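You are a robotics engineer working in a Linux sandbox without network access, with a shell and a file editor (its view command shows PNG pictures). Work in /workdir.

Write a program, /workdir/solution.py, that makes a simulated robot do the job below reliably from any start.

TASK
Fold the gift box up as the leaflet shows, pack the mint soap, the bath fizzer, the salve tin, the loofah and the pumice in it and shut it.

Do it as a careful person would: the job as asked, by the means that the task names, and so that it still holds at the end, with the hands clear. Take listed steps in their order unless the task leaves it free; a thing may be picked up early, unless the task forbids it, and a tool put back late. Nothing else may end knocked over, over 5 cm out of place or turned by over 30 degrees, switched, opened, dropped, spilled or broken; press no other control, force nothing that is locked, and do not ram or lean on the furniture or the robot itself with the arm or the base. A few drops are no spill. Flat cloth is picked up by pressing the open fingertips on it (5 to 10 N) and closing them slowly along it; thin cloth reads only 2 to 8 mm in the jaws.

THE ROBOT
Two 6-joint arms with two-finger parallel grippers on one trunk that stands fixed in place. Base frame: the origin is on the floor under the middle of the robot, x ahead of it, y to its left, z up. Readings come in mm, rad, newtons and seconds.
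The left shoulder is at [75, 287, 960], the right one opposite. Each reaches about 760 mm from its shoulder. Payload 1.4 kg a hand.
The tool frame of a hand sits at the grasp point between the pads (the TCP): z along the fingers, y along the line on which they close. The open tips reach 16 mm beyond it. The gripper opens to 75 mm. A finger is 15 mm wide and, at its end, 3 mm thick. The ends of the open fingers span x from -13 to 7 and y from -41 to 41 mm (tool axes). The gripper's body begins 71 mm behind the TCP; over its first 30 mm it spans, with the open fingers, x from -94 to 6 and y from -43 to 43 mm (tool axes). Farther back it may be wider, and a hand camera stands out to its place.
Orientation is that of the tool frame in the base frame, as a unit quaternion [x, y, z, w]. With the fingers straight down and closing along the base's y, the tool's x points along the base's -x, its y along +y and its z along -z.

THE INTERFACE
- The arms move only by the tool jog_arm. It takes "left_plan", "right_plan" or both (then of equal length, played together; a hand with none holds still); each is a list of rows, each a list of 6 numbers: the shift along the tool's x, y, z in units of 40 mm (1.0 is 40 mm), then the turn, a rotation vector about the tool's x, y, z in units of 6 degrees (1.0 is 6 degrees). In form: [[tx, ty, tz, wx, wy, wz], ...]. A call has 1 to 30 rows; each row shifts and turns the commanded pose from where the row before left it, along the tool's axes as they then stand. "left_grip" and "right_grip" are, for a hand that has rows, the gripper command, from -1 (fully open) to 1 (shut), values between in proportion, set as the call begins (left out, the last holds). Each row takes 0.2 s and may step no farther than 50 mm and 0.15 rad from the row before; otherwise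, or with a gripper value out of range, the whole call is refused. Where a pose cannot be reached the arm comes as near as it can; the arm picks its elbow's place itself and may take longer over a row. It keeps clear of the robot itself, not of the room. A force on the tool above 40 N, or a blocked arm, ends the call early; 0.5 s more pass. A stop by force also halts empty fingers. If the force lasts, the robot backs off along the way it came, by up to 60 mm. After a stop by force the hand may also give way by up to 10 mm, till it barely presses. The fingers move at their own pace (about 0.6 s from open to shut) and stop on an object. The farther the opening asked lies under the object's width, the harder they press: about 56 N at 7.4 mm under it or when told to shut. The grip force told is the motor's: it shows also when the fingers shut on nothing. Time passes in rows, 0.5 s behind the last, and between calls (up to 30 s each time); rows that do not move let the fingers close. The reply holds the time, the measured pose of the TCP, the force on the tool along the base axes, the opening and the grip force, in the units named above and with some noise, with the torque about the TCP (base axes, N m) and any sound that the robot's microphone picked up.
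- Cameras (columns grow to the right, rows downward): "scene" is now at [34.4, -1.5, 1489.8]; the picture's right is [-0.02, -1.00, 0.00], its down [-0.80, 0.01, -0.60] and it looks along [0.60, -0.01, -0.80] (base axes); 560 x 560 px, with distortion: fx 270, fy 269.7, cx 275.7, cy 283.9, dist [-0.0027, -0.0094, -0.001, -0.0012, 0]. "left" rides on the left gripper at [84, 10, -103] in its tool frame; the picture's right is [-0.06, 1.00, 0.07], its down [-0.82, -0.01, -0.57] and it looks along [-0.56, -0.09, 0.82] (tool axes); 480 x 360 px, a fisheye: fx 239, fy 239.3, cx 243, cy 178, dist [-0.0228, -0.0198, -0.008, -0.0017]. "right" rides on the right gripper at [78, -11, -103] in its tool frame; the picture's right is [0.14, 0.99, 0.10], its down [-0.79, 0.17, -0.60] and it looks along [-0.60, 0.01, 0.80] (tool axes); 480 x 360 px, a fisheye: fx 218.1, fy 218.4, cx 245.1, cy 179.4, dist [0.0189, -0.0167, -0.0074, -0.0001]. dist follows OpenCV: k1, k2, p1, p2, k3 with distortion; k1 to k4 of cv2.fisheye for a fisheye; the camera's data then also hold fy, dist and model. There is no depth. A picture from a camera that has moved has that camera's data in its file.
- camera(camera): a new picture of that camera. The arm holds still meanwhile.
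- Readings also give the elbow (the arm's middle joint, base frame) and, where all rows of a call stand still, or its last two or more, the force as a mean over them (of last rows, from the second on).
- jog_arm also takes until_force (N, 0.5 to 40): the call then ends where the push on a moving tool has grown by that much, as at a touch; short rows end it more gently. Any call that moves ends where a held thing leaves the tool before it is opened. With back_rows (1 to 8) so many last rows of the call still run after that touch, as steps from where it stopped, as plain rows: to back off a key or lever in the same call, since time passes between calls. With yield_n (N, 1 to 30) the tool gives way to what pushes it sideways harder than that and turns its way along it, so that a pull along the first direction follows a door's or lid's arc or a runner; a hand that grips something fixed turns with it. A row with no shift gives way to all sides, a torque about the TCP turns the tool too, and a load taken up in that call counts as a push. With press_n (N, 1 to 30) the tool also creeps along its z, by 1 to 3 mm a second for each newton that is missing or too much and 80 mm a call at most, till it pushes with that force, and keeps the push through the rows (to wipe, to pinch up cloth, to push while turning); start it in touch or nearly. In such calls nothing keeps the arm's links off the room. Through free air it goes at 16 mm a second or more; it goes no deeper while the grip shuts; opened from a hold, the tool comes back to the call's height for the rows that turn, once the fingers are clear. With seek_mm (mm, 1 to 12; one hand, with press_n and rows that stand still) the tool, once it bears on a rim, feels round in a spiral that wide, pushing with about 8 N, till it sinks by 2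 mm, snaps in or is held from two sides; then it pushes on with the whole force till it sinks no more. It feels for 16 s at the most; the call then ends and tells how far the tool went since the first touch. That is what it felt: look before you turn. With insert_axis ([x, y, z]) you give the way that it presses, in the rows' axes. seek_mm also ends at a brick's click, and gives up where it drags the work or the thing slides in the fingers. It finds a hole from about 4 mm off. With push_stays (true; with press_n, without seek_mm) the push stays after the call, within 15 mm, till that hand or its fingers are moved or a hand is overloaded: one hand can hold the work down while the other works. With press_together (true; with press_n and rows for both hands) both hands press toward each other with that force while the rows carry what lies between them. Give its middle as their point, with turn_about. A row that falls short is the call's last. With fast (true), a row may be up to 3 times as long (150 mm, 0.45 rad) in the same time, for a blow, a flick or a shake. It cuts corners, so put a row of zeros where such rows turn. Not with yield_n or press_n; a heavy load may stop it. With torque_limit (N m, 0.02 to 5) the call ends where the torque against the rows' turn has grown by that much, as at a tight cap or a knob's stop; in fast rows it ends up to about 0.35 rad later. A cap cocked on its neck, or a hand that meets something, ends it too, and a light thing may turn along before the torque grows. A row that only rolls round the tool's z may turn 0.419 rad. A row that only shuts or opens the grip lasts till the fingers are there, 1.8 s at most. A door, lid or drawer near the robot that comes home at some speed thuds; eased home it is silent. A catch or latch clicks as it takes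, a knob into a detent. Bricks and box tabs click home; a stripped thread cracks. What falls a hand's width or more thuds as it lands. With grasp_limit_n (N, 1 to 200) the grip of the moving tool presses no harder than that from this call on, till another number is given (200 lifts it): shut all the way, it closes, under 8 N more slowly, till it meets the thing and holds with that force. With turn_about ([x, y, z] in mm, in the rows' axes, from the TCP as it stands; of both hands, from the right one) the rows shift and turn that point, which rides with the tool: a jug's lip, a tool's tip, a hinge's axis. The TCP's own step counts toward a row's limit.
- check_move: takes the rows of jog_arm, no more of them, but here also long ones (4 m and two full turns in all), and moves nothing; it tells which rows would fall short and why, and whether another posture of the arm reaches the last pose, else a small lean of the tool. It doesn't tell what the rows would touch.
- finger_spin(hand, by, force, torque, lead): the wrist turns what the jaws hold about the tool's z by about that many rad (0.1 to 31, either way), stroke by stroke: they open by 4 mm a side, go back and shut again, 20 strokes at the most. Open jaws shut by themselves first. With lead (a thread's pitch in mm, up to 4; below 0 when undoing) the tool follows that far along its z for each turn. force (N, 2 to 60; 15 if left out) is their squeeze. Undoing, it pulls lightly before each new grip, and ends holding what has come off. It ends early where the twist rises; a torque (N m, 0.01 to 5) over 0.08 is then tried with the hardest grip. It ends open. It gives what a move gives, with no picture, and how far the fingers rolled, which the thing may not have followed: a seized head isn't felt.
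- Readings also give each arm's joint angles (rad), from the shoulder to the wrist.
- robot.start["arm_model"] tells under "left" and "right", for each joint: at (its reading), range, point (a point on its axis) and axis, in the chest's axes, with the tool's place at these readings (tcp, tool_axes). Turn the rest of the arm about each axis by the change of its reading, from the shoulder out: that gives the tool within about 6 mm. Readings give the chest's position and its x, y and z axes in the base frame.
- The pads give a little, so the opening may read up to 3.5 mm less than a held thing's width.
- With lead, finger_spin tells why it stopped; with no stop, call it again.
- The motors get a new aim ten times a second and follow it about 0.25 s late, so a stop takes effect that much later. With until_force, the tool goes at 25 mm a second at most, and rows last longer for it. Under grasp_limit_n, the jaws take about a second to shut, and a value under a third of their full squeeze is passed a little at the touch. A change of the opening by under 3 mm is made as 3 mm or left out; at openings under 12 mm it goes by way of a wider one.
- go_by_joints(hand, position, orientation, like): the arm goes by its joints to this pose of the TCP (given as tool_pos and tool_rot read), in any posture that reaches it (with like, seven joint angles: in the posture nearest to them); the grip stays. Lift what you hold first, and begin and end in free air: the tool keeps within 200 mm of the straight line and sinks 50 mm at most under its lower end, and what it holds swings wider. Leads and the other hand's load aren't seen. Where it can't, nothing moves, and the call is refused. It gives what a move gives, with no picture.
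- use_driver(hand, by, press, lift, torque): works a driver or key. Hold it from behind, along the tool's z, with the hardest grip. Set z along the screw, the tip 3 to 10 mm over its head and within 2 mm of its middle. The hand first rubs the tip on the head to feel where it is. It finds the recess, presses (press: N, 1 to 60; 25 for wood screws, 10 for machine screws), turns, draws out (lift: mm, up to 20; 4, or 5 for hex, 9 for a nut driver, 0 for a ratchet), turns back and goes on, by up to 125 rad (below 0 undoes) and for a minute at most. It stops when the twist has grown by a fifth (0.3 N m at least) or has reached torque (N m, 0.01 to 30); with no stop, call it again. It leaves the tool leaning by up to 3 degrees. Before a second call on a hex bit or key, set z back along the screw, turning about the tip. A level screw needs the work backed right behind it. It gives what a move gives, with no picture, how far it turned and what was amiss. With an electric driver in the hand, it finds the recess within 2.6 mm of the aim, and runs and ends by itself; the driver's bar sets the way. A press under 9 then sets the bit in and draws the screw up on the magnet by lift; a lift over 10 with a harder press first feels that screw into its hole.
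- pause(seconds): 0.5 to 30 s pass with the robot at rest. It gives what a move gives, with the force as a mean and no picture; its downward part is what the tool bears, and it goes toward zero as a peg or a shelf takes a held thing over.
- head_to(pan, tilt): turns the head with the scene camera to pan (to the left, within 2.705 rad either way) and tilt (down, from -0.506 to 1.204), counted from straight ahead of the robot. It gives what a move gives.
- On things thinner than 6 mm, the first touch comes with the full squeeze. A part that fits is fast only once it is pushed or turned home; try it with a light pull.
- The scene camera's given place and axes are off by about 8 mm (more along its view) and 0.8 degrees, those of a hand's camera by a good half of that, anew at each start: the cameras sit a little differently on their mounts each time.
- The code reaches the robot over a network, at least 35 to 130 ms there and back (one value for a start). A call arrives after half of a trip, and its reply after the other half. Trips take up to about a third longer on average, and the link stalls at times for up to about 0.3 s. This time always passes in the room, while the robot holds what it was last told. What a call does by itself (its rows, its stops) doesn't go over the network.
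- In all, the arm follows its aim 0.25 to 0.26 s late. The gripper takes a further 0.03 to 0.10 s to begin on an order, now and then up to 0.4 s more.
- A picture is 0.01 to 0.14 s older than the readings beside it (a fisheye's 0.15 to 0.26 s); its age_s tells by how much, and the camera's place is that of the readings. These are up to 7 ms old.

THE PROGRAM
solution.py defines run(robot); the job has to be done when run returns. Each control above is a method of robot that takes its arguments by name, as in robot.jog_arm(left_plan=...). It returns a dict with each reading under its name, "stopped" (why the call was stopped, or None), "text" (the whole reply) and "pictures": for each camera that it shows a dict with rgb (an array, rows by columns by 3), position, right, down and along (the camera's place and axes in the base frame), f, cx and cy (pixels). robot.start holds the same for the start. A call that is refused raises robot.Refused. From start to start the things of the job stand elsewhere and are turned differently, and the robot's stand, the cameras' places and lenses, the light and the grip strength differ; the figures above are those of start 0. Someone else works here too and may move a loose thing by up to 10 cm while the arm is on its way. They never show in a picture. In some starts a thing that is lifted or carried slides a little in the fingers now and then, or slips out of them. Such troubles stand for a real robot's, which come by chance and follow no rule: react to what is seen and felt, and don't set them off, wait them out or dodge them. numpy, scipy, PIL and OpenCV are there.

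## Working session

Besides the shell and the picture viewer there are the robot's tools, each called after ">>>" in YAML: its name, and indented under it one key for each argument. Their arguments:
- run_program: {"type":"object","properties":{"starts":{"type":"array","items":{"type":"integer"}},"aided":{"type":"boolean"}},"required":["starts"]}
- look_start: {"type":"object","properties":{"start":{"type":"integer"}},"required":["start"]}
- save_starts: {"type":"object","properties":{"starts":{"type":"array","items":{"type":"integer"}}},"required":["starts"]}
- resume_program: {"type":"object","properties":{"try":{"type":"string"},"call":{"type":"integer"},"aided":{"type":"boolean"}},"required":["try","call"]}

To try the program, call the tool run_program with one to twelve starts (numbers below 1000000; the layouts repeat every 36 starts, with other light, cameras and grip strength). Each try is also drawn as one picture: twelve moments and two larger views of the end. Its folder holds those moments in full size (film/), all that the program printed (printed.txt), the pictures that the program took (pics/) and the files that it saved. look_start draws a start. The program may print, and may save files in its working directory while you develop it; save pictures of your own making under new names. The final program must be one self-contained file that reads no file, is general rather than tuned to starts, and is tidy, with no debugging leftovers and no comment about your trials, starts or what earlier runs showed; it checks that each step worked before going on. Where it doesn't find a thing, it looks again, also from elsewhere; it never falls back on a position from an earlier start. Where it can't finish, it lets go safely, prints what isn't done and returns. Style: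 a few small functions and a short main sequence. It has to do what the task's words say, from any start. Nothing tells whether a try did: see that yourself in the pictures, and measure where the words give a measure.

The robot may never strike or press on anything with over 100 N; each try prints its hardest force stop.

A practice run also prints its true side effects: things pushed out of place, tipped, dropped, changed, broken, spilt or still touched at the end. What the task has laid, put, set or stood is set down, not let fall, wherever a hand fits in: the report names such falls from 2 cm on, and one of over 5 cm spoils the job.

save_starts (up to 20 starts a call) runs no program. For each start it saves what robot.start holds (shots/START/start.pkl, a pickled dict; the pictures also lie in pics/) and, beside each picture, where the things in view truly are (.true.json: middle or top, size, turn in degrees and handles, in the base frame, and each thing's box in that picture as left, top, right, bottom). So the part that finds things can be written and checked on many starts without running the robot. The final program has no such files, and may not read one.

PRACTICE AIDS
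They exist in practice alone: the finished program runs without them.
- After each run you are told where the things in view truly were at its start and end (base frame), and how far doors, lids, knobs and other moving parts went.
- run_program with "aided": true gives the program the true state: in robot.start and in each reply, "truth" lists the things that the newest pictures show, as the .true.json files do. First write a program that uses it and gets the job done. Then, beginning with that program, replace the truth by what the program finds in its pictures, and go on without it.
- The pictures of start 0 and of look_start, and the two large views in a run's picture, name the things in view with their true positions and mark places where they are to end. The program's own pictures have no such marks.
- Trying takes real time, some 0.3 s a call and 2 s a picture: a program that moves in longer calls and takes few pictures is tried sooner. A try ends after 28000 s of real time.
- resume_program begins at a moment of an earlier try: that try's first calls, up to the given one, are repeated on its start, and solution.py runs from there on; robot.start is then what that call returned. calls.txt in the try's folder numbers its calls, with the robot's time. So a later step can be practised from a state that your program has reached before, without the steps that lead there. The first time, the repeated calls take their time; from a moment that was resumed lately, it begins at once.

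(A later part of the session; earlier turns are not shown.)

>>> run_program:
  starts: [0,14,32]
  aided: true

```text
start 0: the program ran to its end; ended at 414 s after 266 calls; force stops 1, the hardest at 40 N; side effects: none; picture: runs/086_start0/film.png
truly, at the start (base frame, mm): gift box middle [422.0, 148.0, 744.0], turned -59.0 degrees; mint soap middle [589.0, -46.0, 763.0], turned -141.0 degrees; gift box inside top [423.0, 149.0, 745.0], turned -59.0 degrees; bath fizzer middle [509.0, -97.0, 763.0], turned -143.0 degrees; salve tin middle [536.0, -184.0, 763.0], turned -26.0 degrees; loofah middle [595.0, -113.0, 764.0]; pumice middle [451.0, -148.0, 762.0], turned 83.0 degrees; gift box inner wall middle [287.0, 68.0, 744.0], turned to -0.0 degrees (shut 90.0, open 0.0); gift box wall top middle [310.0, 82.0, 744.0], turned to -0.0 degrees (shut 90.0, open 0.0); gift box front wall middle [334.0, 96.0, 744.0], turned to -0.0 degrees (shut 90.0, open 0.0); gift box left front ear middle [272.0, 200.0, 744.0], turned to -0.0 degrees (shut 90.0, open 0.0); gift box right front ear middle [395.0, -8.0, 744.0], turned to -0.0 degrees (shut 90.0, open 0.0); gift box left side middle [360.0, 252.0, 744.0], turned to 0.0 degrees (shut 90.0, open 0.0); gift box right side middle [483.0, 43.0, 744.0], turned to 0.0 degrees (shut 90.0, open 0.0); gift box back wall middle [509.0, 199.0, 744.0], turned to -0.0 degrees (shut 90.0, open 0.0); gift box left back ear middle [447.0, 303.0, 744.0], turned to 0.0 degrees (shut 90.0, open 0.0)
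truly, at the end (base frame, mm): gift box middle [400.0, 150.0, 744.0], turned -81.0 degrees; mint soap middle [589.0, -46.0, 763.0], turned -141.0 degrees; gift box inside top [401.0, 150.0, 745.0], turned -81.0 degrees; bath fizzer middle [509.0, -97.0, 763.0], turned -143.0 degrees; salve tin middle [536.0, -184.0, 763.0], turned -26.0 degrees; loofah middle [595.0, -113.0, 764.0]; pumice middle [451.0, -148.0, 762.0], turned 83.0 degrees; gift box left side middle [385.0, 246.0, 768.0], turned to 88.2 degrees (shut 90.0, open 0.0); gift box left front ear middle [287.0, 221.0, 769.0], turned to 20.1 degrees (shut 90.0, open 0.0); gift box left back ear middle [465.0, 230.0, 769.0], turned to 83.6 degrees (shut 90.0, open 0.0)
truly, parts that move: gift box inner wall turns from 90 (shut) to 0 (open) degrees: -0 at the start, -0 to 0.1 on the way, 0.1 at the end; gift box wall top turns from 90 (shut) to 0 (open) degrees: -0 at the start, -0 to 0.2 on the way, 0.1 at the end; gift box front wall turns from 90 (shut) to 0 (open) degrees: -0 at the start, -0 to 0.5 on the way, 0.1 at the end; gift box left front ear turns from 90 (shut) to 0 (open) degrees: -0 at the start, -27.8 to 21.1 on the way, 20.1 at the end; gift box right front ear turns from 90 (shut) to 0 (open) degrees: -0 at the start, -28.3 to 16.9 on the way, 15.4 at the end; gift box left side turns from 90 (shut) to 0 (open) degrees: 0 at the start, 0 to 148 on the way, 88.2 at the end; gift box right side turns from 90 (shut) to 0 (open) degrees: 0 at the start, 0 to 148.3 on the way, 88.5 at the end; gift box back wall turns from 90 (shut) to 0 (open) degrees: -0 at the start, -0.8 to 0.3 on the way, 0 at the end

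start 14: the program ran to its end; ended at 402 s after 253 calls; force stops 0; side effects: none; picture: runs/086_start14/film.png
truly, at the start (base frame, mm): gift box middle [448.0, 93.0, 742.0], turned -102.0 degrees; mint soap middle [311.0, -315.0, 760.0], turned 122.0 degrees; gift box inside top [450.0, 93.0, 744.0], turned -102.0 degrees; bath fizzer middle [267.0, -259.0, 761.0], turned -169.0 degrees; salve tin middle [352.0, -253.0, 760.0], turned -32.0 degrees; loofah middle [316.0, -189.0, 762.0]; pumice middle [378.0, -155.0, 760.0], turned -165.0 degrees; gift box right front ear middle [323.0, -4.0, 742.0], turned to -0.0 degrees (shut 90.0, open 0.0); treats board middle [339.0, -226.0, 745.0], turned 135.0 degrees; gift box inner wall middle [295.0, 126.0, 742.0], turned to -0.0 degrees (shut 90.0, open 0.0); gift box wall top middle [322.0, 120.0, 742.0], turned to -0.0 degrees (shut 90.0, open 0.0); gift box front wall middle [349.0, 115.0, 742.0], turned to -0.0 degrees (shut 90.0, open 0.0); gift box right side middle [423.0, -25.0, 742.0], turned to 0.0 degrees (shut 90.0, open 0.0); gift box right back ear middle [521.0, -46.0, 742.0], turned to 0.0 degrees (shut 90.0, open 0.0); gift box left front ear middle [374.0, 233.0, 742.0], turned to -0.0 degrees (shut 90.0, open 0.0); gift box back wall middle [547.0, 72.0, 742.0], turned to -0.0 degrees (shut 90.0, open 0.0)
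truly, at the end (base frame, mm): gift box middle [405.0, 48.0, 742.0], turned -100.0 degrees; mint soap middle [311.0, -315.0, 760.0], turned 122.0 degrees; gift box inside top [407.0, 48.0, 744.0], turned -100.0 degrees; bath fizzer middle [267.0, -259.0, 761.0], turned -169.0 degrees; salve tin middle [352.0, -253.0, 760.0], turned -32.0 degrees; loofah middle [316.0, -189.0, 762.0]; pumice middle [378.0, -155.0, 760.0], turned -165.0 degrees; treats board middle [339.0, -226.0, 745.0], turned 135.0 degrees; gift box left front ear middle [321.0, 154.0, 767.0], turned to 14.8 degrees (shut 90.0, open 0.0)
truly, parts that move: gift box right front ear turns from 90 (shut) to 0 (open) degrees: -0 at the start, -27.6 to 16.3 on the way, 14.5 at the end; gift box inner wall turns from 90 (shut) to 0 (open) degrees: -0 at the start, -0 to -0 on the way, 0 at the end; gift box wall top turns from 90 (shut) to 0 (open) degrees: -0 at the start, -0 to -0 on the way, 0 at the end; gift box front wall turns from 90 (shut) to 0 (open) degrees: -0 at the start, -0 to 0.2 on the way, 0 at the end; gift box right side turns from 90 (shut) to 0 (open) degrees: 0 at the start, 0 to 147.6 on the way, 88 at the end; gift box right back ear turns from 90 (shut) to 0 (open) degrees: 0 at the start, -27.8 to 146 on the way, 82.8 at the end; gift box left front ear turns from 90 (shut) to 0 (open) degrees: -0 at the start, -31.5 to 16.3 on the way, 14.8 at the end; gift box back wall turns from 90 (shut) to 0 (open) degrees: -0 at the start, -0 to 0.6 on the way, 0 at the end

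start 32: the program ran to its end; ended at 511 s after 340 calls; force stops 0; side effects: none; picture: runs/086_start32/film.png
truly, at the start (base frame, mm): gift box middle [324.0, 248.0, 742.0], turned -88.0 degrees; mint soap middle [358.0, -121.0, 760.0], turned 91.0 degrees; gift box inside top [326.0, 248.0, 744.0], turned -88.0 degrees; bath fizzer middle [445.0, -30.0, 762.0], turned -179.0 degrees; salve tin middle [370.0, -52.0, 760.0], turned 6.0 degrees; loofah middle [431.0, -121.0, 762.0]; pumice middle [519.0, -79.0, 761.0], turned -95.0 degrees; gift box back wall middle [425.0, 252.0, 742.0], turned to -0.0 degrees (shut 90.0, open 0.0); gift box right side middle [329.0, 127.0, 742.0], turned to 0.0 degrees (shut 90.0, open 0.0); gift box right back ear middle [429.0, 131.0, 742.0], turned to 0.0 degrees (shut 90.0, open 0.0); gift box left side middle [319.0, 369.0, 742.0], turned to 0.0 degrees (shut 90.0, open 0.0); gift box front wall middle [223.0, 244.0, 742.0], turned to -0.0 degrees (shut 90.0, open 0.0); gift box left back ear middle [420.0, 373.0, 742.0], turned to 0.0 degrees (shut 90.0, open 0.0); gift box lid middle [521.0, 255.0, 742.0], turned to 0.0 degrees (shut 90.0, open 0.0); gift box wall top middle [195.0, 243.0, 742.0], turned to -0.0 degrees (shut 90.0, open 0.0); treats board middle [458.0, -81.0, 745.0], turned 90.0 degrees
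truly, at the end (base frame, mm): gift box middle [337.0, 191.0, 742.0], turned -40.0 degrees; mint soap middle [358.0, -121.0, 760.0], turned 91.0 degrees; gift box inside top [338.0, 192.0, 744.0], turned -40.0 degrees; bath fizzer middle [445.0, -30.0, 762.0], turned -179.0 degrees; salve tin middle [370.0, -52.0, 760.0], turned 6.0 degrees; loofah middle [431.0, -121.0, 762.0]; pumice middle [519.0, -79.0, 761.0], turned -95.0 degrees; gift box right front ear middle [338.0, 84.0, 769.0], turned to 74.4 degrees (shut 90.0, open 0.0); gift box front wall middle [272.0, 114.0, 747.0], turned to 10.2 degrees (shut 90.0, open 0.0); gift box right side middle [412.0, 128.0, 767.0], turned to 85.8 degrees (shut 90.0, open 0.0); gift box wall top middle [254.0, 93.0, 751.0], turned to -1.2 degrees (shut 90.0, open 0.0); gift box inner wall middle [236.0, 72.0, 755.0], turned to -0.8 degrees (shut 90.0, open 0.0); gift box left front ear middle [237.0, 178.0, 767.0], turned to 87.6 degrees (shut 90.0, open 0.0); gift box left side middle [263.0, 254.0, 767.0], turned to 89.2 degrees (shut 90.0, open 0.0); gift box right back ear middle [447.0, 208.0, 768.0], turned to 67.1 degrees (shut 90.0, open 0.0); gift box left back ear middle [333.0, 295.0, 767.0], turned to 82.6 degrees (shut 90.0, open 0.0)
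truly, parts that move: gift box back wall turns from 90 (shut) to 0 (open) degrees: -0 at the start, -1.6 to 0.5 on the way, -0.1 at the end; gift box right side turns from 90 (shut) to 0 (open) degrees: 0 at the start, 0 to 149.3 on the way, 85.8 at the end; gift box right back ear turns from 90 (shut) to 0 (open) degrees: 0 at the start, -33.4 to 142.6 on the way, 67.1 at the end; gift box left side turns from 90 (shut) to 0 (open) degrees: 0 at the start, 0 to 149.1 on the way, 89.2 at the end; gift box front wall turns from 90 (shut) to 0 (open) degrees: -0 at the start, -0 to 31.4 on the way, 10.2 at the end; gift box left back ear turns from 90 (shut) to 0 (open) degrees: 0 at the start, -32.5 to 145.8 on the way, 82.6 at the end; gift box lid turns from 90 (shut) to 0 (open) degrees: 0 at the start, -0.1 to 0 on the way, -0 at the end; gift box wall top turns from 90 (shut) to 0 (open) degrees: -0 at the start, -1.2 to 8.2 on the way, -1.2 at the end
```

```bash
cd /workdir; dev/L 3 150 | grep -vE '^[0-9]+ (lift|scoop|bend|take|see)|^==|^$'
```

```text
##### 086_start0
 !! 47 stopped stopped in row 4 (L hand): the force on the tool passed its limit at 40 N (the readings are from after the stop); the commanded pose is
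RECOVER 
69 carry L L [429 131 30] > [372 229 0] 
158 tuck L L back ear (lbe=147) -> lbe=84 
178 carry L L [374 236 -2] > [300 172 -10] 
191 tuck R R back ear (rbe=150) -> rbe=85 
211 carry L L [300 174 -11] > [396 153 10] 
225 tuck L L front ear (lfe=21) -> 
245 tuck R R front ear (rfe=17) -> 
##### 086_start14
68 carry L L [451 90 -12] > [408 115 -30] 
157 carry L L [418 114 -29] > [408 58 -10] 
172 tuck L L back ear (lbe=141) -> lbe=80 
192 tuck R R back ear (rbe=146 rs=78) -> rbe=83 rs=88 
212 tuck L L front ear (lfe=16) -> 
232 tuck R R front ear (rfe=16) -> 
##### 086_start32
143 tuck L L back ear (lbe=146 ls=78) -> lbe=83 ls=89 
163 carry L R [327 238 3] > [264 267 60] 
177 tuck L R back ear (rbe=142 rs=78) -> rbe=81 rs=89 
197 carry L R [261 268 60] > [324 248 -20] 
211 tuck L L front ear (lfe=155) -> lfe=88 
231 carry L R [327 248 -20] > [312 172 40] 
244 tuck R R front ear (rfe=131) -> rfe=74 
265 carry L L [310 173 40] > [324 210 50] 
278 tip L front (front=31 rbe=67) -> front=11 
293 carry L L [316 209 51] > [336 191 50] 
306 roll R 
 !! 311 L hand out of reach, approached as far as the arm can row 7 (row 7: the arm would meet the robot's body; short by 23.0 mm and 0.087 rad) () ->
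```

```bash
cd /workdir && wc -l dev/*.py && cat dev/kin.py dev/vis.py
```

```text
  117 dev/dbg.py
   45 dev/dry.py
   35 dev/e1.py
    6 dev/e2.py
   15 dev/feas.py
  183 dev/find.py
  265 dev/job.py
  119 dev/kin.py
    7 dev/mk.py
   15 dev/mont.py
   30 dev/off.py
  164 dev/pack.py
  159 dev/plan.py
  246 dev/rig.py
   14 dev/tops.py
  305 dev/vis.py
 1725 total
import re
from functools import partial
from itertools import product

import cv2
import numpy as np
from scipy.optimize import least_squares
from scipy.spatial.transform import Rotation as Rot

SIDE = {"left": 1.0, "right": -1.0}
OTHER = {"left": "right", "right": "left"}
JOINT_RANGE = np.array([[-2.583, 3.019], [-1.536, 2.059], [0.035, 3.054],
                        [-1.536, 1.536], [0.035, 3.107], [-2.059, 2.059]])
UPPER_ARM, FOREARM, FOREARM_BEND = 264.0, np.hypot(245, 60), np.arctan2(60, 245)
HAND_PARTS = np.array([[84, 0, -104, 30], [30, 0, -135, 22], [-44, 0, -122, 36], [-44, 0, -166, 42], [-15, 0, -30, 24],
                       [-78, 28, -88, 20], [-78, -28, -88, 20], [-10, 28, -88, 20], [-10, -28, -88, 20]], float)
ARM_RADII = np.r_[65, 60, 50, 45, 45, 48, 45, HAND_PARTS[:, 3]]
SHOULDER = {hand: np.array([60, 300 * side, 960]) for hand, side in SIDE.items()}
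WRIST = np.array([44.0, 0, 166.3])
STIFFNESS = np.array([80, 80, 80, 10, 10, 10]) * 1000.0
PLATE_FRONT, PLATE_TOP = 165.0, 900.0
DOWN = np.diag([-1.0, 1.0, -1.0])


def vec(*values):
    return np.array(values, float)


def unit(v):
    return np.asarray(v, float) / np.linalg.norm(v)


def sin(degrees):
    return np.sin(np.radians(degrees))


def cos(degrees):
    return np.cos(np.radians(degrees))


def turn(axis, degrees):
    """Rotation matrix about a named axis or a vector."""
    axis = np.eye(3)["xyz".index(axis)] if isinstance(axis, str) else unit(axis)
    return cv2.Rodrigues(axis * np.radians(degrees))[0]


def joints_for(hand, p, R):
    """The six joint angles that put the tool at a pose (or at each of many), or stretch the arm toward it."""
    side = SIDE[hand]
    x, y, z = np.moveaxis(p - R @ WRIST - SHOULDER[hand], -1, 0)
    azimuth = np.arctan2(y, x)
    c, s = np.cos(azimuth)[..., None], np.sin(azimuth)[..., None]
    ahead, aside = c * R[..., 0, :] + s * R[..., 1, :], c * R[..., 1, :] - s * R[..., 0, :]
    pitch = np.arctan2(-R[..., 2, 2], ahead[..., 2])
    yaw, roll = np.arcsin(np.clip(aside[..., 2], -1, 1)), np.arctan2(aside[..., 0], aside[..., 1])
    out, up = np.hypot(x, y) - 20 - 74 * np.cos(pitch), z + 74 * np.sin(pitch)
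    cosine = (out ** 2 + up ** 2 - UPPER_ARM ** 2 - FOREARM ** 2) / (2 * UPPER_ARM * FOREARM)
    bend = np.arccos(np.clip(cosine, -1, 1))
    shoulder = np.arctan2(out, up) - np.arctan2(FOREARM * np.sin(bend), UPPER_ARM + FOREARM * np.cos(bend))
    elbow = bend + FOREARM_BEND - np.maximum(cosine - 1, 0)
    return np.stack([-side * azimuth, shoulder, elbow, pitch - shoulder - elbow + np.pi / 2,
                     np.pi / 2 + side * yaw, -side * roll], -1)


def hand_balls(p, R):
    return HAND_PARTS[:, :3] @ np.swapaxes(R, -1, -2) + p[..., None, :]


def margins(hand, p, R):
    """What is left at a pose to each joint's limit (degrees) and to the robot's own mounting plate (mm)."""
    q, parts = joints_for(hand, p, R), hand_balls(p, R)
    plate = np.maximum(parts[..., 0] - PLATE_FRONT, parts[..., 2] - PLATE_TOP) - HAND_PARTS[:, 3]
    return np.concatenate([np.degrees(q - JOINT_RANGE[:, 0]), np.degrees(JOINT_RANGE[:, 1] - q),
                           np.degrees(q[..., 2:3] - 0.5), plate], -1)


def slack(hand, p, R):
    return margins(hand, p, R).min(-1)


def arm_balls(hand, p, R):
    """The middles of balls that cover the forearm and the hand."""
    q = np.moveaxis(joints_for(hand, p, R), -1, 0)[..., None]
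    fore, pitch, swing = q[1] + q[2] - FOREARM_BEND, q[1] + q[2] + q[3] - np.pi / 2, -SIDE[hand] * q[0]
    along, motor = FOREARM * vec(0, 0.2, 0.4, 0.6, 0.8, 1, 1), vec(0, 0, 0, 0, 0, 0, 92)
    out = 20 + UPPER_ARM * np.sin(q[1]) + along * np.sin(fore) + motor * np.cos(pitch - 0.74)
    up = UPPER_ARM * np.cos(q[1]) + along * np.cos(fore) - motor * np.sin(pitch - 0.74)
    forearm = np.stack([out * np.cos(swing), out * np.sin(swing), up], -1) + SHOULDER[hand]
    return np.concatenate([forearm, hand_balls(p, R)], -2)


def gap(one, other):
    """The clearance between the balls of two arms."""
    apart = np.linalg.norm(one[..., None, :] - other[..., None, :, :], axis=-1)
    return (apart - ARM_RADII[:, None] - ARM_RADII).min((-1, -2))


def pose_for(hand, q):
    """The tool's pose at six joint angles."""
    side = SIDE[hand]
    fore = q[1] + q[2] - FOREARM_BEND
    pitch = q[1] + q[2] + q[3] - np.pi / 2
    wrist = vec(20 + UPPER_ARM * np.sin(q[1]) + FOREARM * np.sin(fore) + 74 * np.cos(pitch), 0,
                UPPER_ARM * np.cos(q[1]) + FOREARM * np.cos(fore) - 74 * np.sin(pitch))
    swing = Rot.from_euler("z", -side * q[0]).as_matrix()
    R = swing @ Rot.from_euler("YZX", [pitch, side * (q[4] - np.pi / 2), -side * q[5]]).as_matrix()
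    R = R @ np.array([[0.0, 0, 1], [0, 1, 0], [-1, 0, 0]])
    return SHOULDER[hand] + swing @ wrist + R @ WRIST, R


def jacobian(hand, q, point=vec(0, 0, 0)):
    p, R = pose_for(hand, q)
    columns = []
    for step in np.eye(6) * 1e-5:
        p1, R1 = pose_for(hand, q + step)
        columns.append(np.r_[p1 + R1 @ point - p - R @ point, Rot.from_matrix(R1 @ R.T).as_rotvec()] / 1e-5)
    return np.array(columns).T


CARD = 3.0
GLARE = 0.4
PLAY = [0.15, 0.12, 0.12, 0.3, 0.3, 0.3]


def mirrored(half):
    return list(half) + [(u, -v) for u, v in reversed(half)]


def box_panels():
    """name: (parent, a point of the hinge, its axis, outline), all on the flat blank.

    The box's frame has its origin on the table under the middle of the floor,
    u from the front wall to the lid, v to the left and w up.
    """
    panels = {
        "floor": (None, None, None, mirrored([(-76.5, 96.5), (76.5, 96.5)])),
        "front": ("floor", (-76.5, 0), (0, 1), mirrored([(-126, 98), (-76.5, 98)])),
        "top": ("front", (-126, 0), (0, 1), mirrored([(-132.5, 94.5), (-126, 94.5)])),
        "inner": ("top", (-132.5, 0), (0, 1), mirrored(
            [(-178.6, 35), (-181.8, 37), (-181.8, 69), (-178.6, 71), (-178.6, 91), (-132.5, 94.5)])),
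        "back": ("floor", (76.5, 0), (0, -1), mirrored([(76.5, 97), (126, 97)])),
        "lid": ("back", (126, 0), (0, -1), mirrored([(126, 91.5), (268.5, 91.5)])),
        "flap": ("lid", (268.5, 0), (0, -1), mirrored([(268.5, 87), (309, 75)])),
    }
    for name, s in SIDE.items():
        def on_side(points):
            return [(u, s * v) for u, v in points][::int(s)]
        panels[name + " side"] = ("floor", (0, 96.5 * s), (s, 0), on_side(
            [(-73.2, 96.5), (-73.2, 146), (73.2, 146), (73.2, 96.5)]))
        panels[name + " front ear"] = (name + " side", (-73.2, 0), (0, 1), on_side(
            [(-132, 100), (-132, 134), (-114, 144.3), (-73.2, 144.3), (-73.2, 100)]))
        panels[name + " back ear"] = (name + " side", (73.2, 0), (0, -1), on_side(
            [(73.2, 99.5), (73.2, 144), (110, 144), (128.2, 133), (128.2, 99.5)]))
        panels[name + " wing"] = ("lid", (0, 91.5 * s), (s, 0), on_side(
            [(131, 91.5), (134, 102), (142, 112), (156, 123), (177, 132.3), (246, 132.3), (262, 91.5)]))
    return panels


PANELS = box_panels()
FOLDS = list(PANELS)[1:]


def panel_frames(folds):
    """For each panel the (R, t) that takes flat points to their places at these fold angles."""
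    frames = {"floor": (np.eye(3), np.zeros(3))}
    for name, (parent, point, axis, _) in PANELS.items():
        if parent:
            R, t = frames[parent]
            hinge, own = vec(*point, CARD / 2), turn(vec(*axis, 0), folds.get(name, 0.0))
            frames[name] = (R @ own, R @ (hinge - own @ hinge) + t)
    return frames


def rim_samples(spacing=7.0):
    """Points along the panels' outlines: panel index, place and direction."""
    samples = []
    for index, (_, _, _, outline) in enumerate(PANELS.values()):
        for a, b in zip(outline, outline[1:] + outline[:1]):
            a, b = vec(*a, 0), vec(*b, 0)
            count = int(np.linalg.norm(b - a) / spacing)
            for k in range(count):
                samples.append((index, a + (b - a) * (k + 0.5) / count, unit(b - a)))
    return [np.array(column) for column in zip(*samples)]


RIM_PANEL, RIM_POINT, RIM_ALONG = rim_samples()


class View:
    """One picture with its lens; mount is the camera's given place on its hand, or else in the base frame."""

    def __init__(self, name, picture, tool=None):
        self.name, self.lens = name, picture
        self.rgb = picture["rgb"].astype(np.float32)
        R = Rot.from_matrix(np.array([picture[k] for k in ("right", "down", "along")]).T).as_matrix()
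        self.mount = (R, vec(*picture["position"]))
        if tool:
            self.mount = (tool[1].T @ R, tool[1].T @ (self.mount[1] - tool[0]))
            self.joints = joints_for(name, *tool)

    def pixels(self, X):
        """Pixels of points that are given in the camera's axes."""
        lens, d = self.lens, self.lens["dist"]
        if lens["model"] == "fisheye":
            radius = np.hypot(X[..., 0], X[..., 1]) + 1e-9
            angle = np.arctan2(radius, X[..., 2])
            t = np.minimum(angle, 1.25) ** 2
            scale = angle * (1 + t * (d[0] + t * (d[1] + t * (d[2] + t * d[3])))) / radius
            x, y = X[..., 0] * scale, X[..., 1] * scale
        else:
            depth = np.maximum(X[..., 2], 1.0)
            a, b = X[..., 0] / depth, X[..., 1] / depth
            r = np.minimum(a * a + b * b, 3.0)
            scale = 1 + r * (d[0] + r * (d[1] + r * d[4]))
            x = a * scale + 2 * d[2] * a * b + d[3] * (r + 2 * a * a)
            y = b * scale + d[2] * (r + 2 * b * b) + 2 * d[3] * a * b
        return np.stack([lens["f"] * x + lens["cx"], lens["fy"] * y + lens["cy"]], -1)


def sample(image, pixels):
    flat = pixels.reshape(len(pixels), -1, 2).astype(np.float32)
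    values = cv2.remap(image, flat[..., 0], flat[..., 1], cv2.INTER_LINEAR)
    return values.reshape(pixels.shape[:-1] + image.shape[2:])


def placed(folds, panel, points):
    frames = list(panel_frames(folds).values())
    R, t = np.array([f[0] for f in frames]), np.array([f[1] for f in frames])
    return np.einsum("nij,nj->ni", R[panel], points) + t[panel]


def silhouette(view, R, t, folds):
    """The rim points on the box's outline in a picture, where R and t take box points to the camera."""
    height, width = view.rgb.shape[:2]
    mask = np.zeros((2 * height, 2 * width), np.uint8)
    for (_, _, _, outline), (Rp, tp) in zip(PANELS.values(), panel_frames(folds).values()):
        ring = np.array([np.linspace(vec(*a, CARD / 2), vec(*b, CARD / 2), 8)
                         for a, b in zip(outline, outline[1:] + outline[:1])]).reshape(-1, 3)
        cv2.fillPoly(mask, [np.round(2 * view.pixels((ring @ Rp.T + tp) @ R.T + t)).astype(np.int32)], 255)

    def shown(points):
        return view.pixels(placed(folds, RIM_PANEL, points) @ R.T + t)

    low, high = shown(RIM_POINT), shown(RIM_POINT + vec(0, 0, CARD))
    along = shown(RIM_POINT + RIM_ALONG) - low
    length = np.linalg.norm(along, axis=1, keepdims=True) + 1e-9
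    normal = along[:, ::-1] * vec(1, -1) / length
    middle, steps = (low + high) / 2, vec(1.5, 3, 5)[:, None]
    ahead, behind = (sample(mask, 2 * (middle[:, None] + s * steps * normal[:, None])) > 127 for s in (1, -1))
    normal *= np.where(ahead.all(1), -1, 1)[:, None]
    keep = (ahead.all(1) & ~behind.any(1)) | (behind.all(1) & ~ahead.any(1))
    keep &= (length[:, 0] > 0.12) & (middle > 4).all(1) & (middle < vec(width - 5, height - 5)).all(1)
    points = RIM_POINT + vec(0, 0, CARD) * (((high - low) * normal).sum(1) > 0)[:, None]
    return RIM_PANEL[keep], points[keep], normal[keep]


def edge_offsets(view, pixels, normal, reach):
    """How far along each normal the card's edge lies in the picture, and how clear it is."""
    steps = np.arange(-reach - 3, reach + 3.01, 0.5)
    across = normal[:, ::-1] * vec(1, -1)
    line = pixels[:, None] + steps[:, None] * normal[:, None]
    colours = np.mean([sample(view.rgb, line + k * across[:, None]) for k in (-1.5, -0.5, 0.5, 1.5)], 0)
    pink = colours[..., 2] - 0.4 * colours[..., 1]
    total = np.cumsum(pink, 1)
    step = (2 * total[:, 5:-7] - total[:, 2:-10] - total[:, 9:-3] + pink[:, 6:-6]) / 3
    red = colours[..., 0]
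    level = np.percentile(red[:, :4], 75)
    lit = (red[:, :-12] > 0.4 * level) & (red[:, 12:] > 0.22 * level) & (red[:, 6:-6] > 0.2 * level)
    score = step / (colours[:, :-12, 2] + 25) * lit
    best = np.argmax(score * (1 - 0.4 * (steps[6:-6] / reach) ** 2), 1)
    inner = np.clip(best, 1, score.shape[1] - 2)
    a, b, c = (step[np.arange(len(best)), inner + k] for k in (-1, 0, 1))
    fraction = np.clip(0.5 * (a - c) / np.minimum(a - 2 * b + c, -1e-6), -1, 1)
    clear = np.clip((score[np.arange(len(best)), inner] - 0.02) / 0.04, 0, 1) * (best == inner)
    return steps[6:-6][inner] + 0.5 * fraction, clear, lit[:, lit.shape[1] // 2]


def fit_outline(view, model, start, reaches):
    """Fit model(z) -> (R, t, folds) to the box's outline, where z is standard normal beforehand.

    Gives z, what the picture tells about it (an information matrix) and the share of the outline that was met.
    """
    z = start.copy()
    for reach in reaches:
        panel, points, normal = silhouette(view, *model(z))
        if len(points) < 12:
            return z, None, 0.0

        def shown(values):
            R, t, folds = model(values)
            return view.pixels(placed(folds, panel, points) @ R.T + t) + GLARE * normal

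        pixels = shown(z)
        offsets, clear, lit = edge_offsets(view, pixels, normal, reach)
        J = np.array([((shown(z + d) - pixels) * normal).sum(1) / 0.01 for d in 0.01 * np.eye(len(z))]).T
        change = np.zeros(len(z))
        for scale in reach * vec(1.5, 0.9, 0.6, 0.45, 0.3, 0.3):
            weight = clear / (1 + ((offsets - J @ change) / scale) ** 2) ** 2 / (0.3 * reach) ** 2
            information = J.T @ (J * weight[:, None])
            change = np.linalg.solve(information + np.eye(len(z)), J.T @ (weight * offsets) - z)
        z = z + change
    met = (clear > 0.3) & (np.abs(offsets - J @ change) < 1.2)
    view.debug = (pixels, normal, offsets, clear, panel, points)
    return z, information, met.sum() / max(lit.sum(), 0.6 * len(met), 12)


def nudged(R, t, x):
    """A frame shifted by x[:3] (mm) and turned by x[3:6] (degrees) in its own axes."""
    return R @ Rot.from_rotvec(np.radians(x[3:6])).as_matrix(), t + R @ x[:3]


def fingertip(view, guess):
    """The pixel of the point of the dark finger near a guess, or None against a dark ground."""
    grid = np.stack(np.meshgrid(np.arange(-26, 26, 0.25), np.arange(-26, 30, 0.25)), -1) + guess
    red = sample(view.rgb[..., 0], grid)
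    bright, dark = np.percentile(red[:100], 30), np.percentile(red, 4)
    if bright < 2.5 * dark + 20:
        return None
    _, labels, stats, _ = cv2.connectedComponentsWithStats((red < (bright + dark) / 2).astype(np.uint8))
    finger = 1 + np.argmax(stats[1:, 4])
    top = stats[finger, 1]
    if top == 0 or top + stats[finger, 3] < len(red):
        return None
    columns = np.nonzero(labels[top:top + 8] == finger)[1]
    return vec(grid[0, columns, 0].mean(), grid[top, 0, 1])


class Belief:
    """A Kalman filter over the box's place and folds and the errors of the arms and cameras."""

    def __init__(self):
        spreads = {"box": [15, 15, 8, 3], "scene mount": [5, 5, 12, 0.7, 0.7, 0.7]}
        for hand in SIDE:
            spreads[hand + " joints"] = [1, 1, 1, 2.2, 2.2, 3.2]
            spreads[hand + " play"] = PLAY
            spreads[hand + " foot"] = [6, 6, 2]
            spreads[hand + " mount"] = [2.6, 2.6, 7, 0.4, 0.4, 0.4]
        spreads.update({name: [0.0] for name in FOLDS})
        ends = np.cumsum([len(s) for s in spreads.values()])
        self.at = {name: np.arange(end - len(s), end) for (name, s), end in zip(spreads.items(), ends)}
        self.mean = np.zeros(ends[-1])
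        self.cov = np.diag(np.concatenate(list(spreads.values())) ** 2.0)

    def get(self, name, x=None):
        return (self.mean if x is None else x)[self.at[name]]

    def reset(self, name, value, spread):
        at = self.at[name]
        self.mean[at], self.cov[at], self.cov[:, at] = value, 0, 0
        self.cov[at, at] = np.square(spread)

    def loosen(self, name, spread):
        self.cov[self.at[name], self.at[name]] += np.square(spread)

    def folds(self, x=None):
        return {name: self.get(name, x)[0] for name in FOLDS}

    def box(self, x=None):
        place = self.get("box", x)
        return turn("z", place[3]), place[:3]

    def joint_error(self, hand, x=None):
        return np.radians(self.get(hand + " joints", x) + self.get(hand + " play", x))

    def tool(self, hand, q, x=None):
        """Where the tool truly is at these joint readings."""
        p, R = pose_for(hand, q + self.joint_error(hand, x))
        return p + self.get(hand + " foot", x), R

    def camera(self, view, x=None):
        """Where the camera truly was for a picture."""
        R, p = nudged(*view.mount, self.get(view.name + " mount", x))
        if view.name not in SIDE:
            return R, p
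        tool_p, tool_R = self.tool(view.name, view.joints, x)
        return tool_R @ R, tool_p + tool_R @ p

    def observe(self, predict, seen, noise):
        """Take in a measurement that predict(x) foretells, unless it is far off."""
        expected = predict(self.mean)
        H = np.array([(predict(self.mean + d) - expected) / 1e-3 for d in 1e-3 * np.eye(len(self.mean))]).T
        inverse = np.linalg.inv(H @ self.cov @ H.T + noise ** 2 * np.eye(len(H)))
        if (seen - expected) @ inverse @ (seen - expected) > 25:
            return False
        gain = self.cov @ H.T @ inverse
        self.mean, self.cov = self.mean + gain @ (seen - expected), self.cov - gain @ H @ self.cov
        return True

    def see_fingers(self, view, opening):
        """Place the hand's camera by the two fingertips in its picture."""
        tips = np.array([[6.0, s * (opening / 2 + 1.6), 16.0] for s in (-1, 1)])

        def predict(x):
            R, p = nudged(*view.mount, self.get(view.name + " mount", x))
            return view.pixels((tips - p) @ R).ravel()

        found = [fingertip(view, guess) for guess in predict(self.mean).reshape(2, 2)]
        return all(tip is not None for tip in found) and self.observe(predict, np.ravel(found), 0.8)

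    def see_box(self, view, enough=0.5):
        """Match the box to a picture; tells the share of its outline that was met."""
        used = np.concatenate([at for name, at in self.at.items()
                               if name == "box" or name in FOLDS or name.startswith(view.name)])
        sizes, axes = np.linalg.eigh(self.cov[np.ix_(used, used)])
        basis = self.cov[:, used] @ axes[:, sizes > 1e-5] / np.sqrt(sizes[sizes > 1e-5])

        def model(z):
            x = self.mean + basis @ z
            (camera_R, camera_p), (box_R, box_p) = self.camera(view, x), self.box(x)
            return camera_R.T @ box_R, camera_R.T @ (box_p - camera_p), self.folds(x)

        count = basis.shape[1]
        starts = [np.zeros(count)] * 2 + list(np.random.default_rng(0).normal(size=(8, count)))
        best = (None, None, 0.0)
        for k, start in enumerate(starts):
            fit = fit_outline(view, model, start, (20, 13, 8, 5, 3, 3) if k else (8, 5, 3, 3))
            best = fit if fit[2] > best[2] + 0.01 else best
            if best[2] > 0.95 - 0.03 * k:
                break
        z, information, share = best
        if share >= enough:
            gained = np.eye(count) - np.linalg.inv(information + np.eye(count))
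            self.mean, self.cov = self.mean + basis @ z, self.cov - basis @ gained @ basis.T
        return share
```

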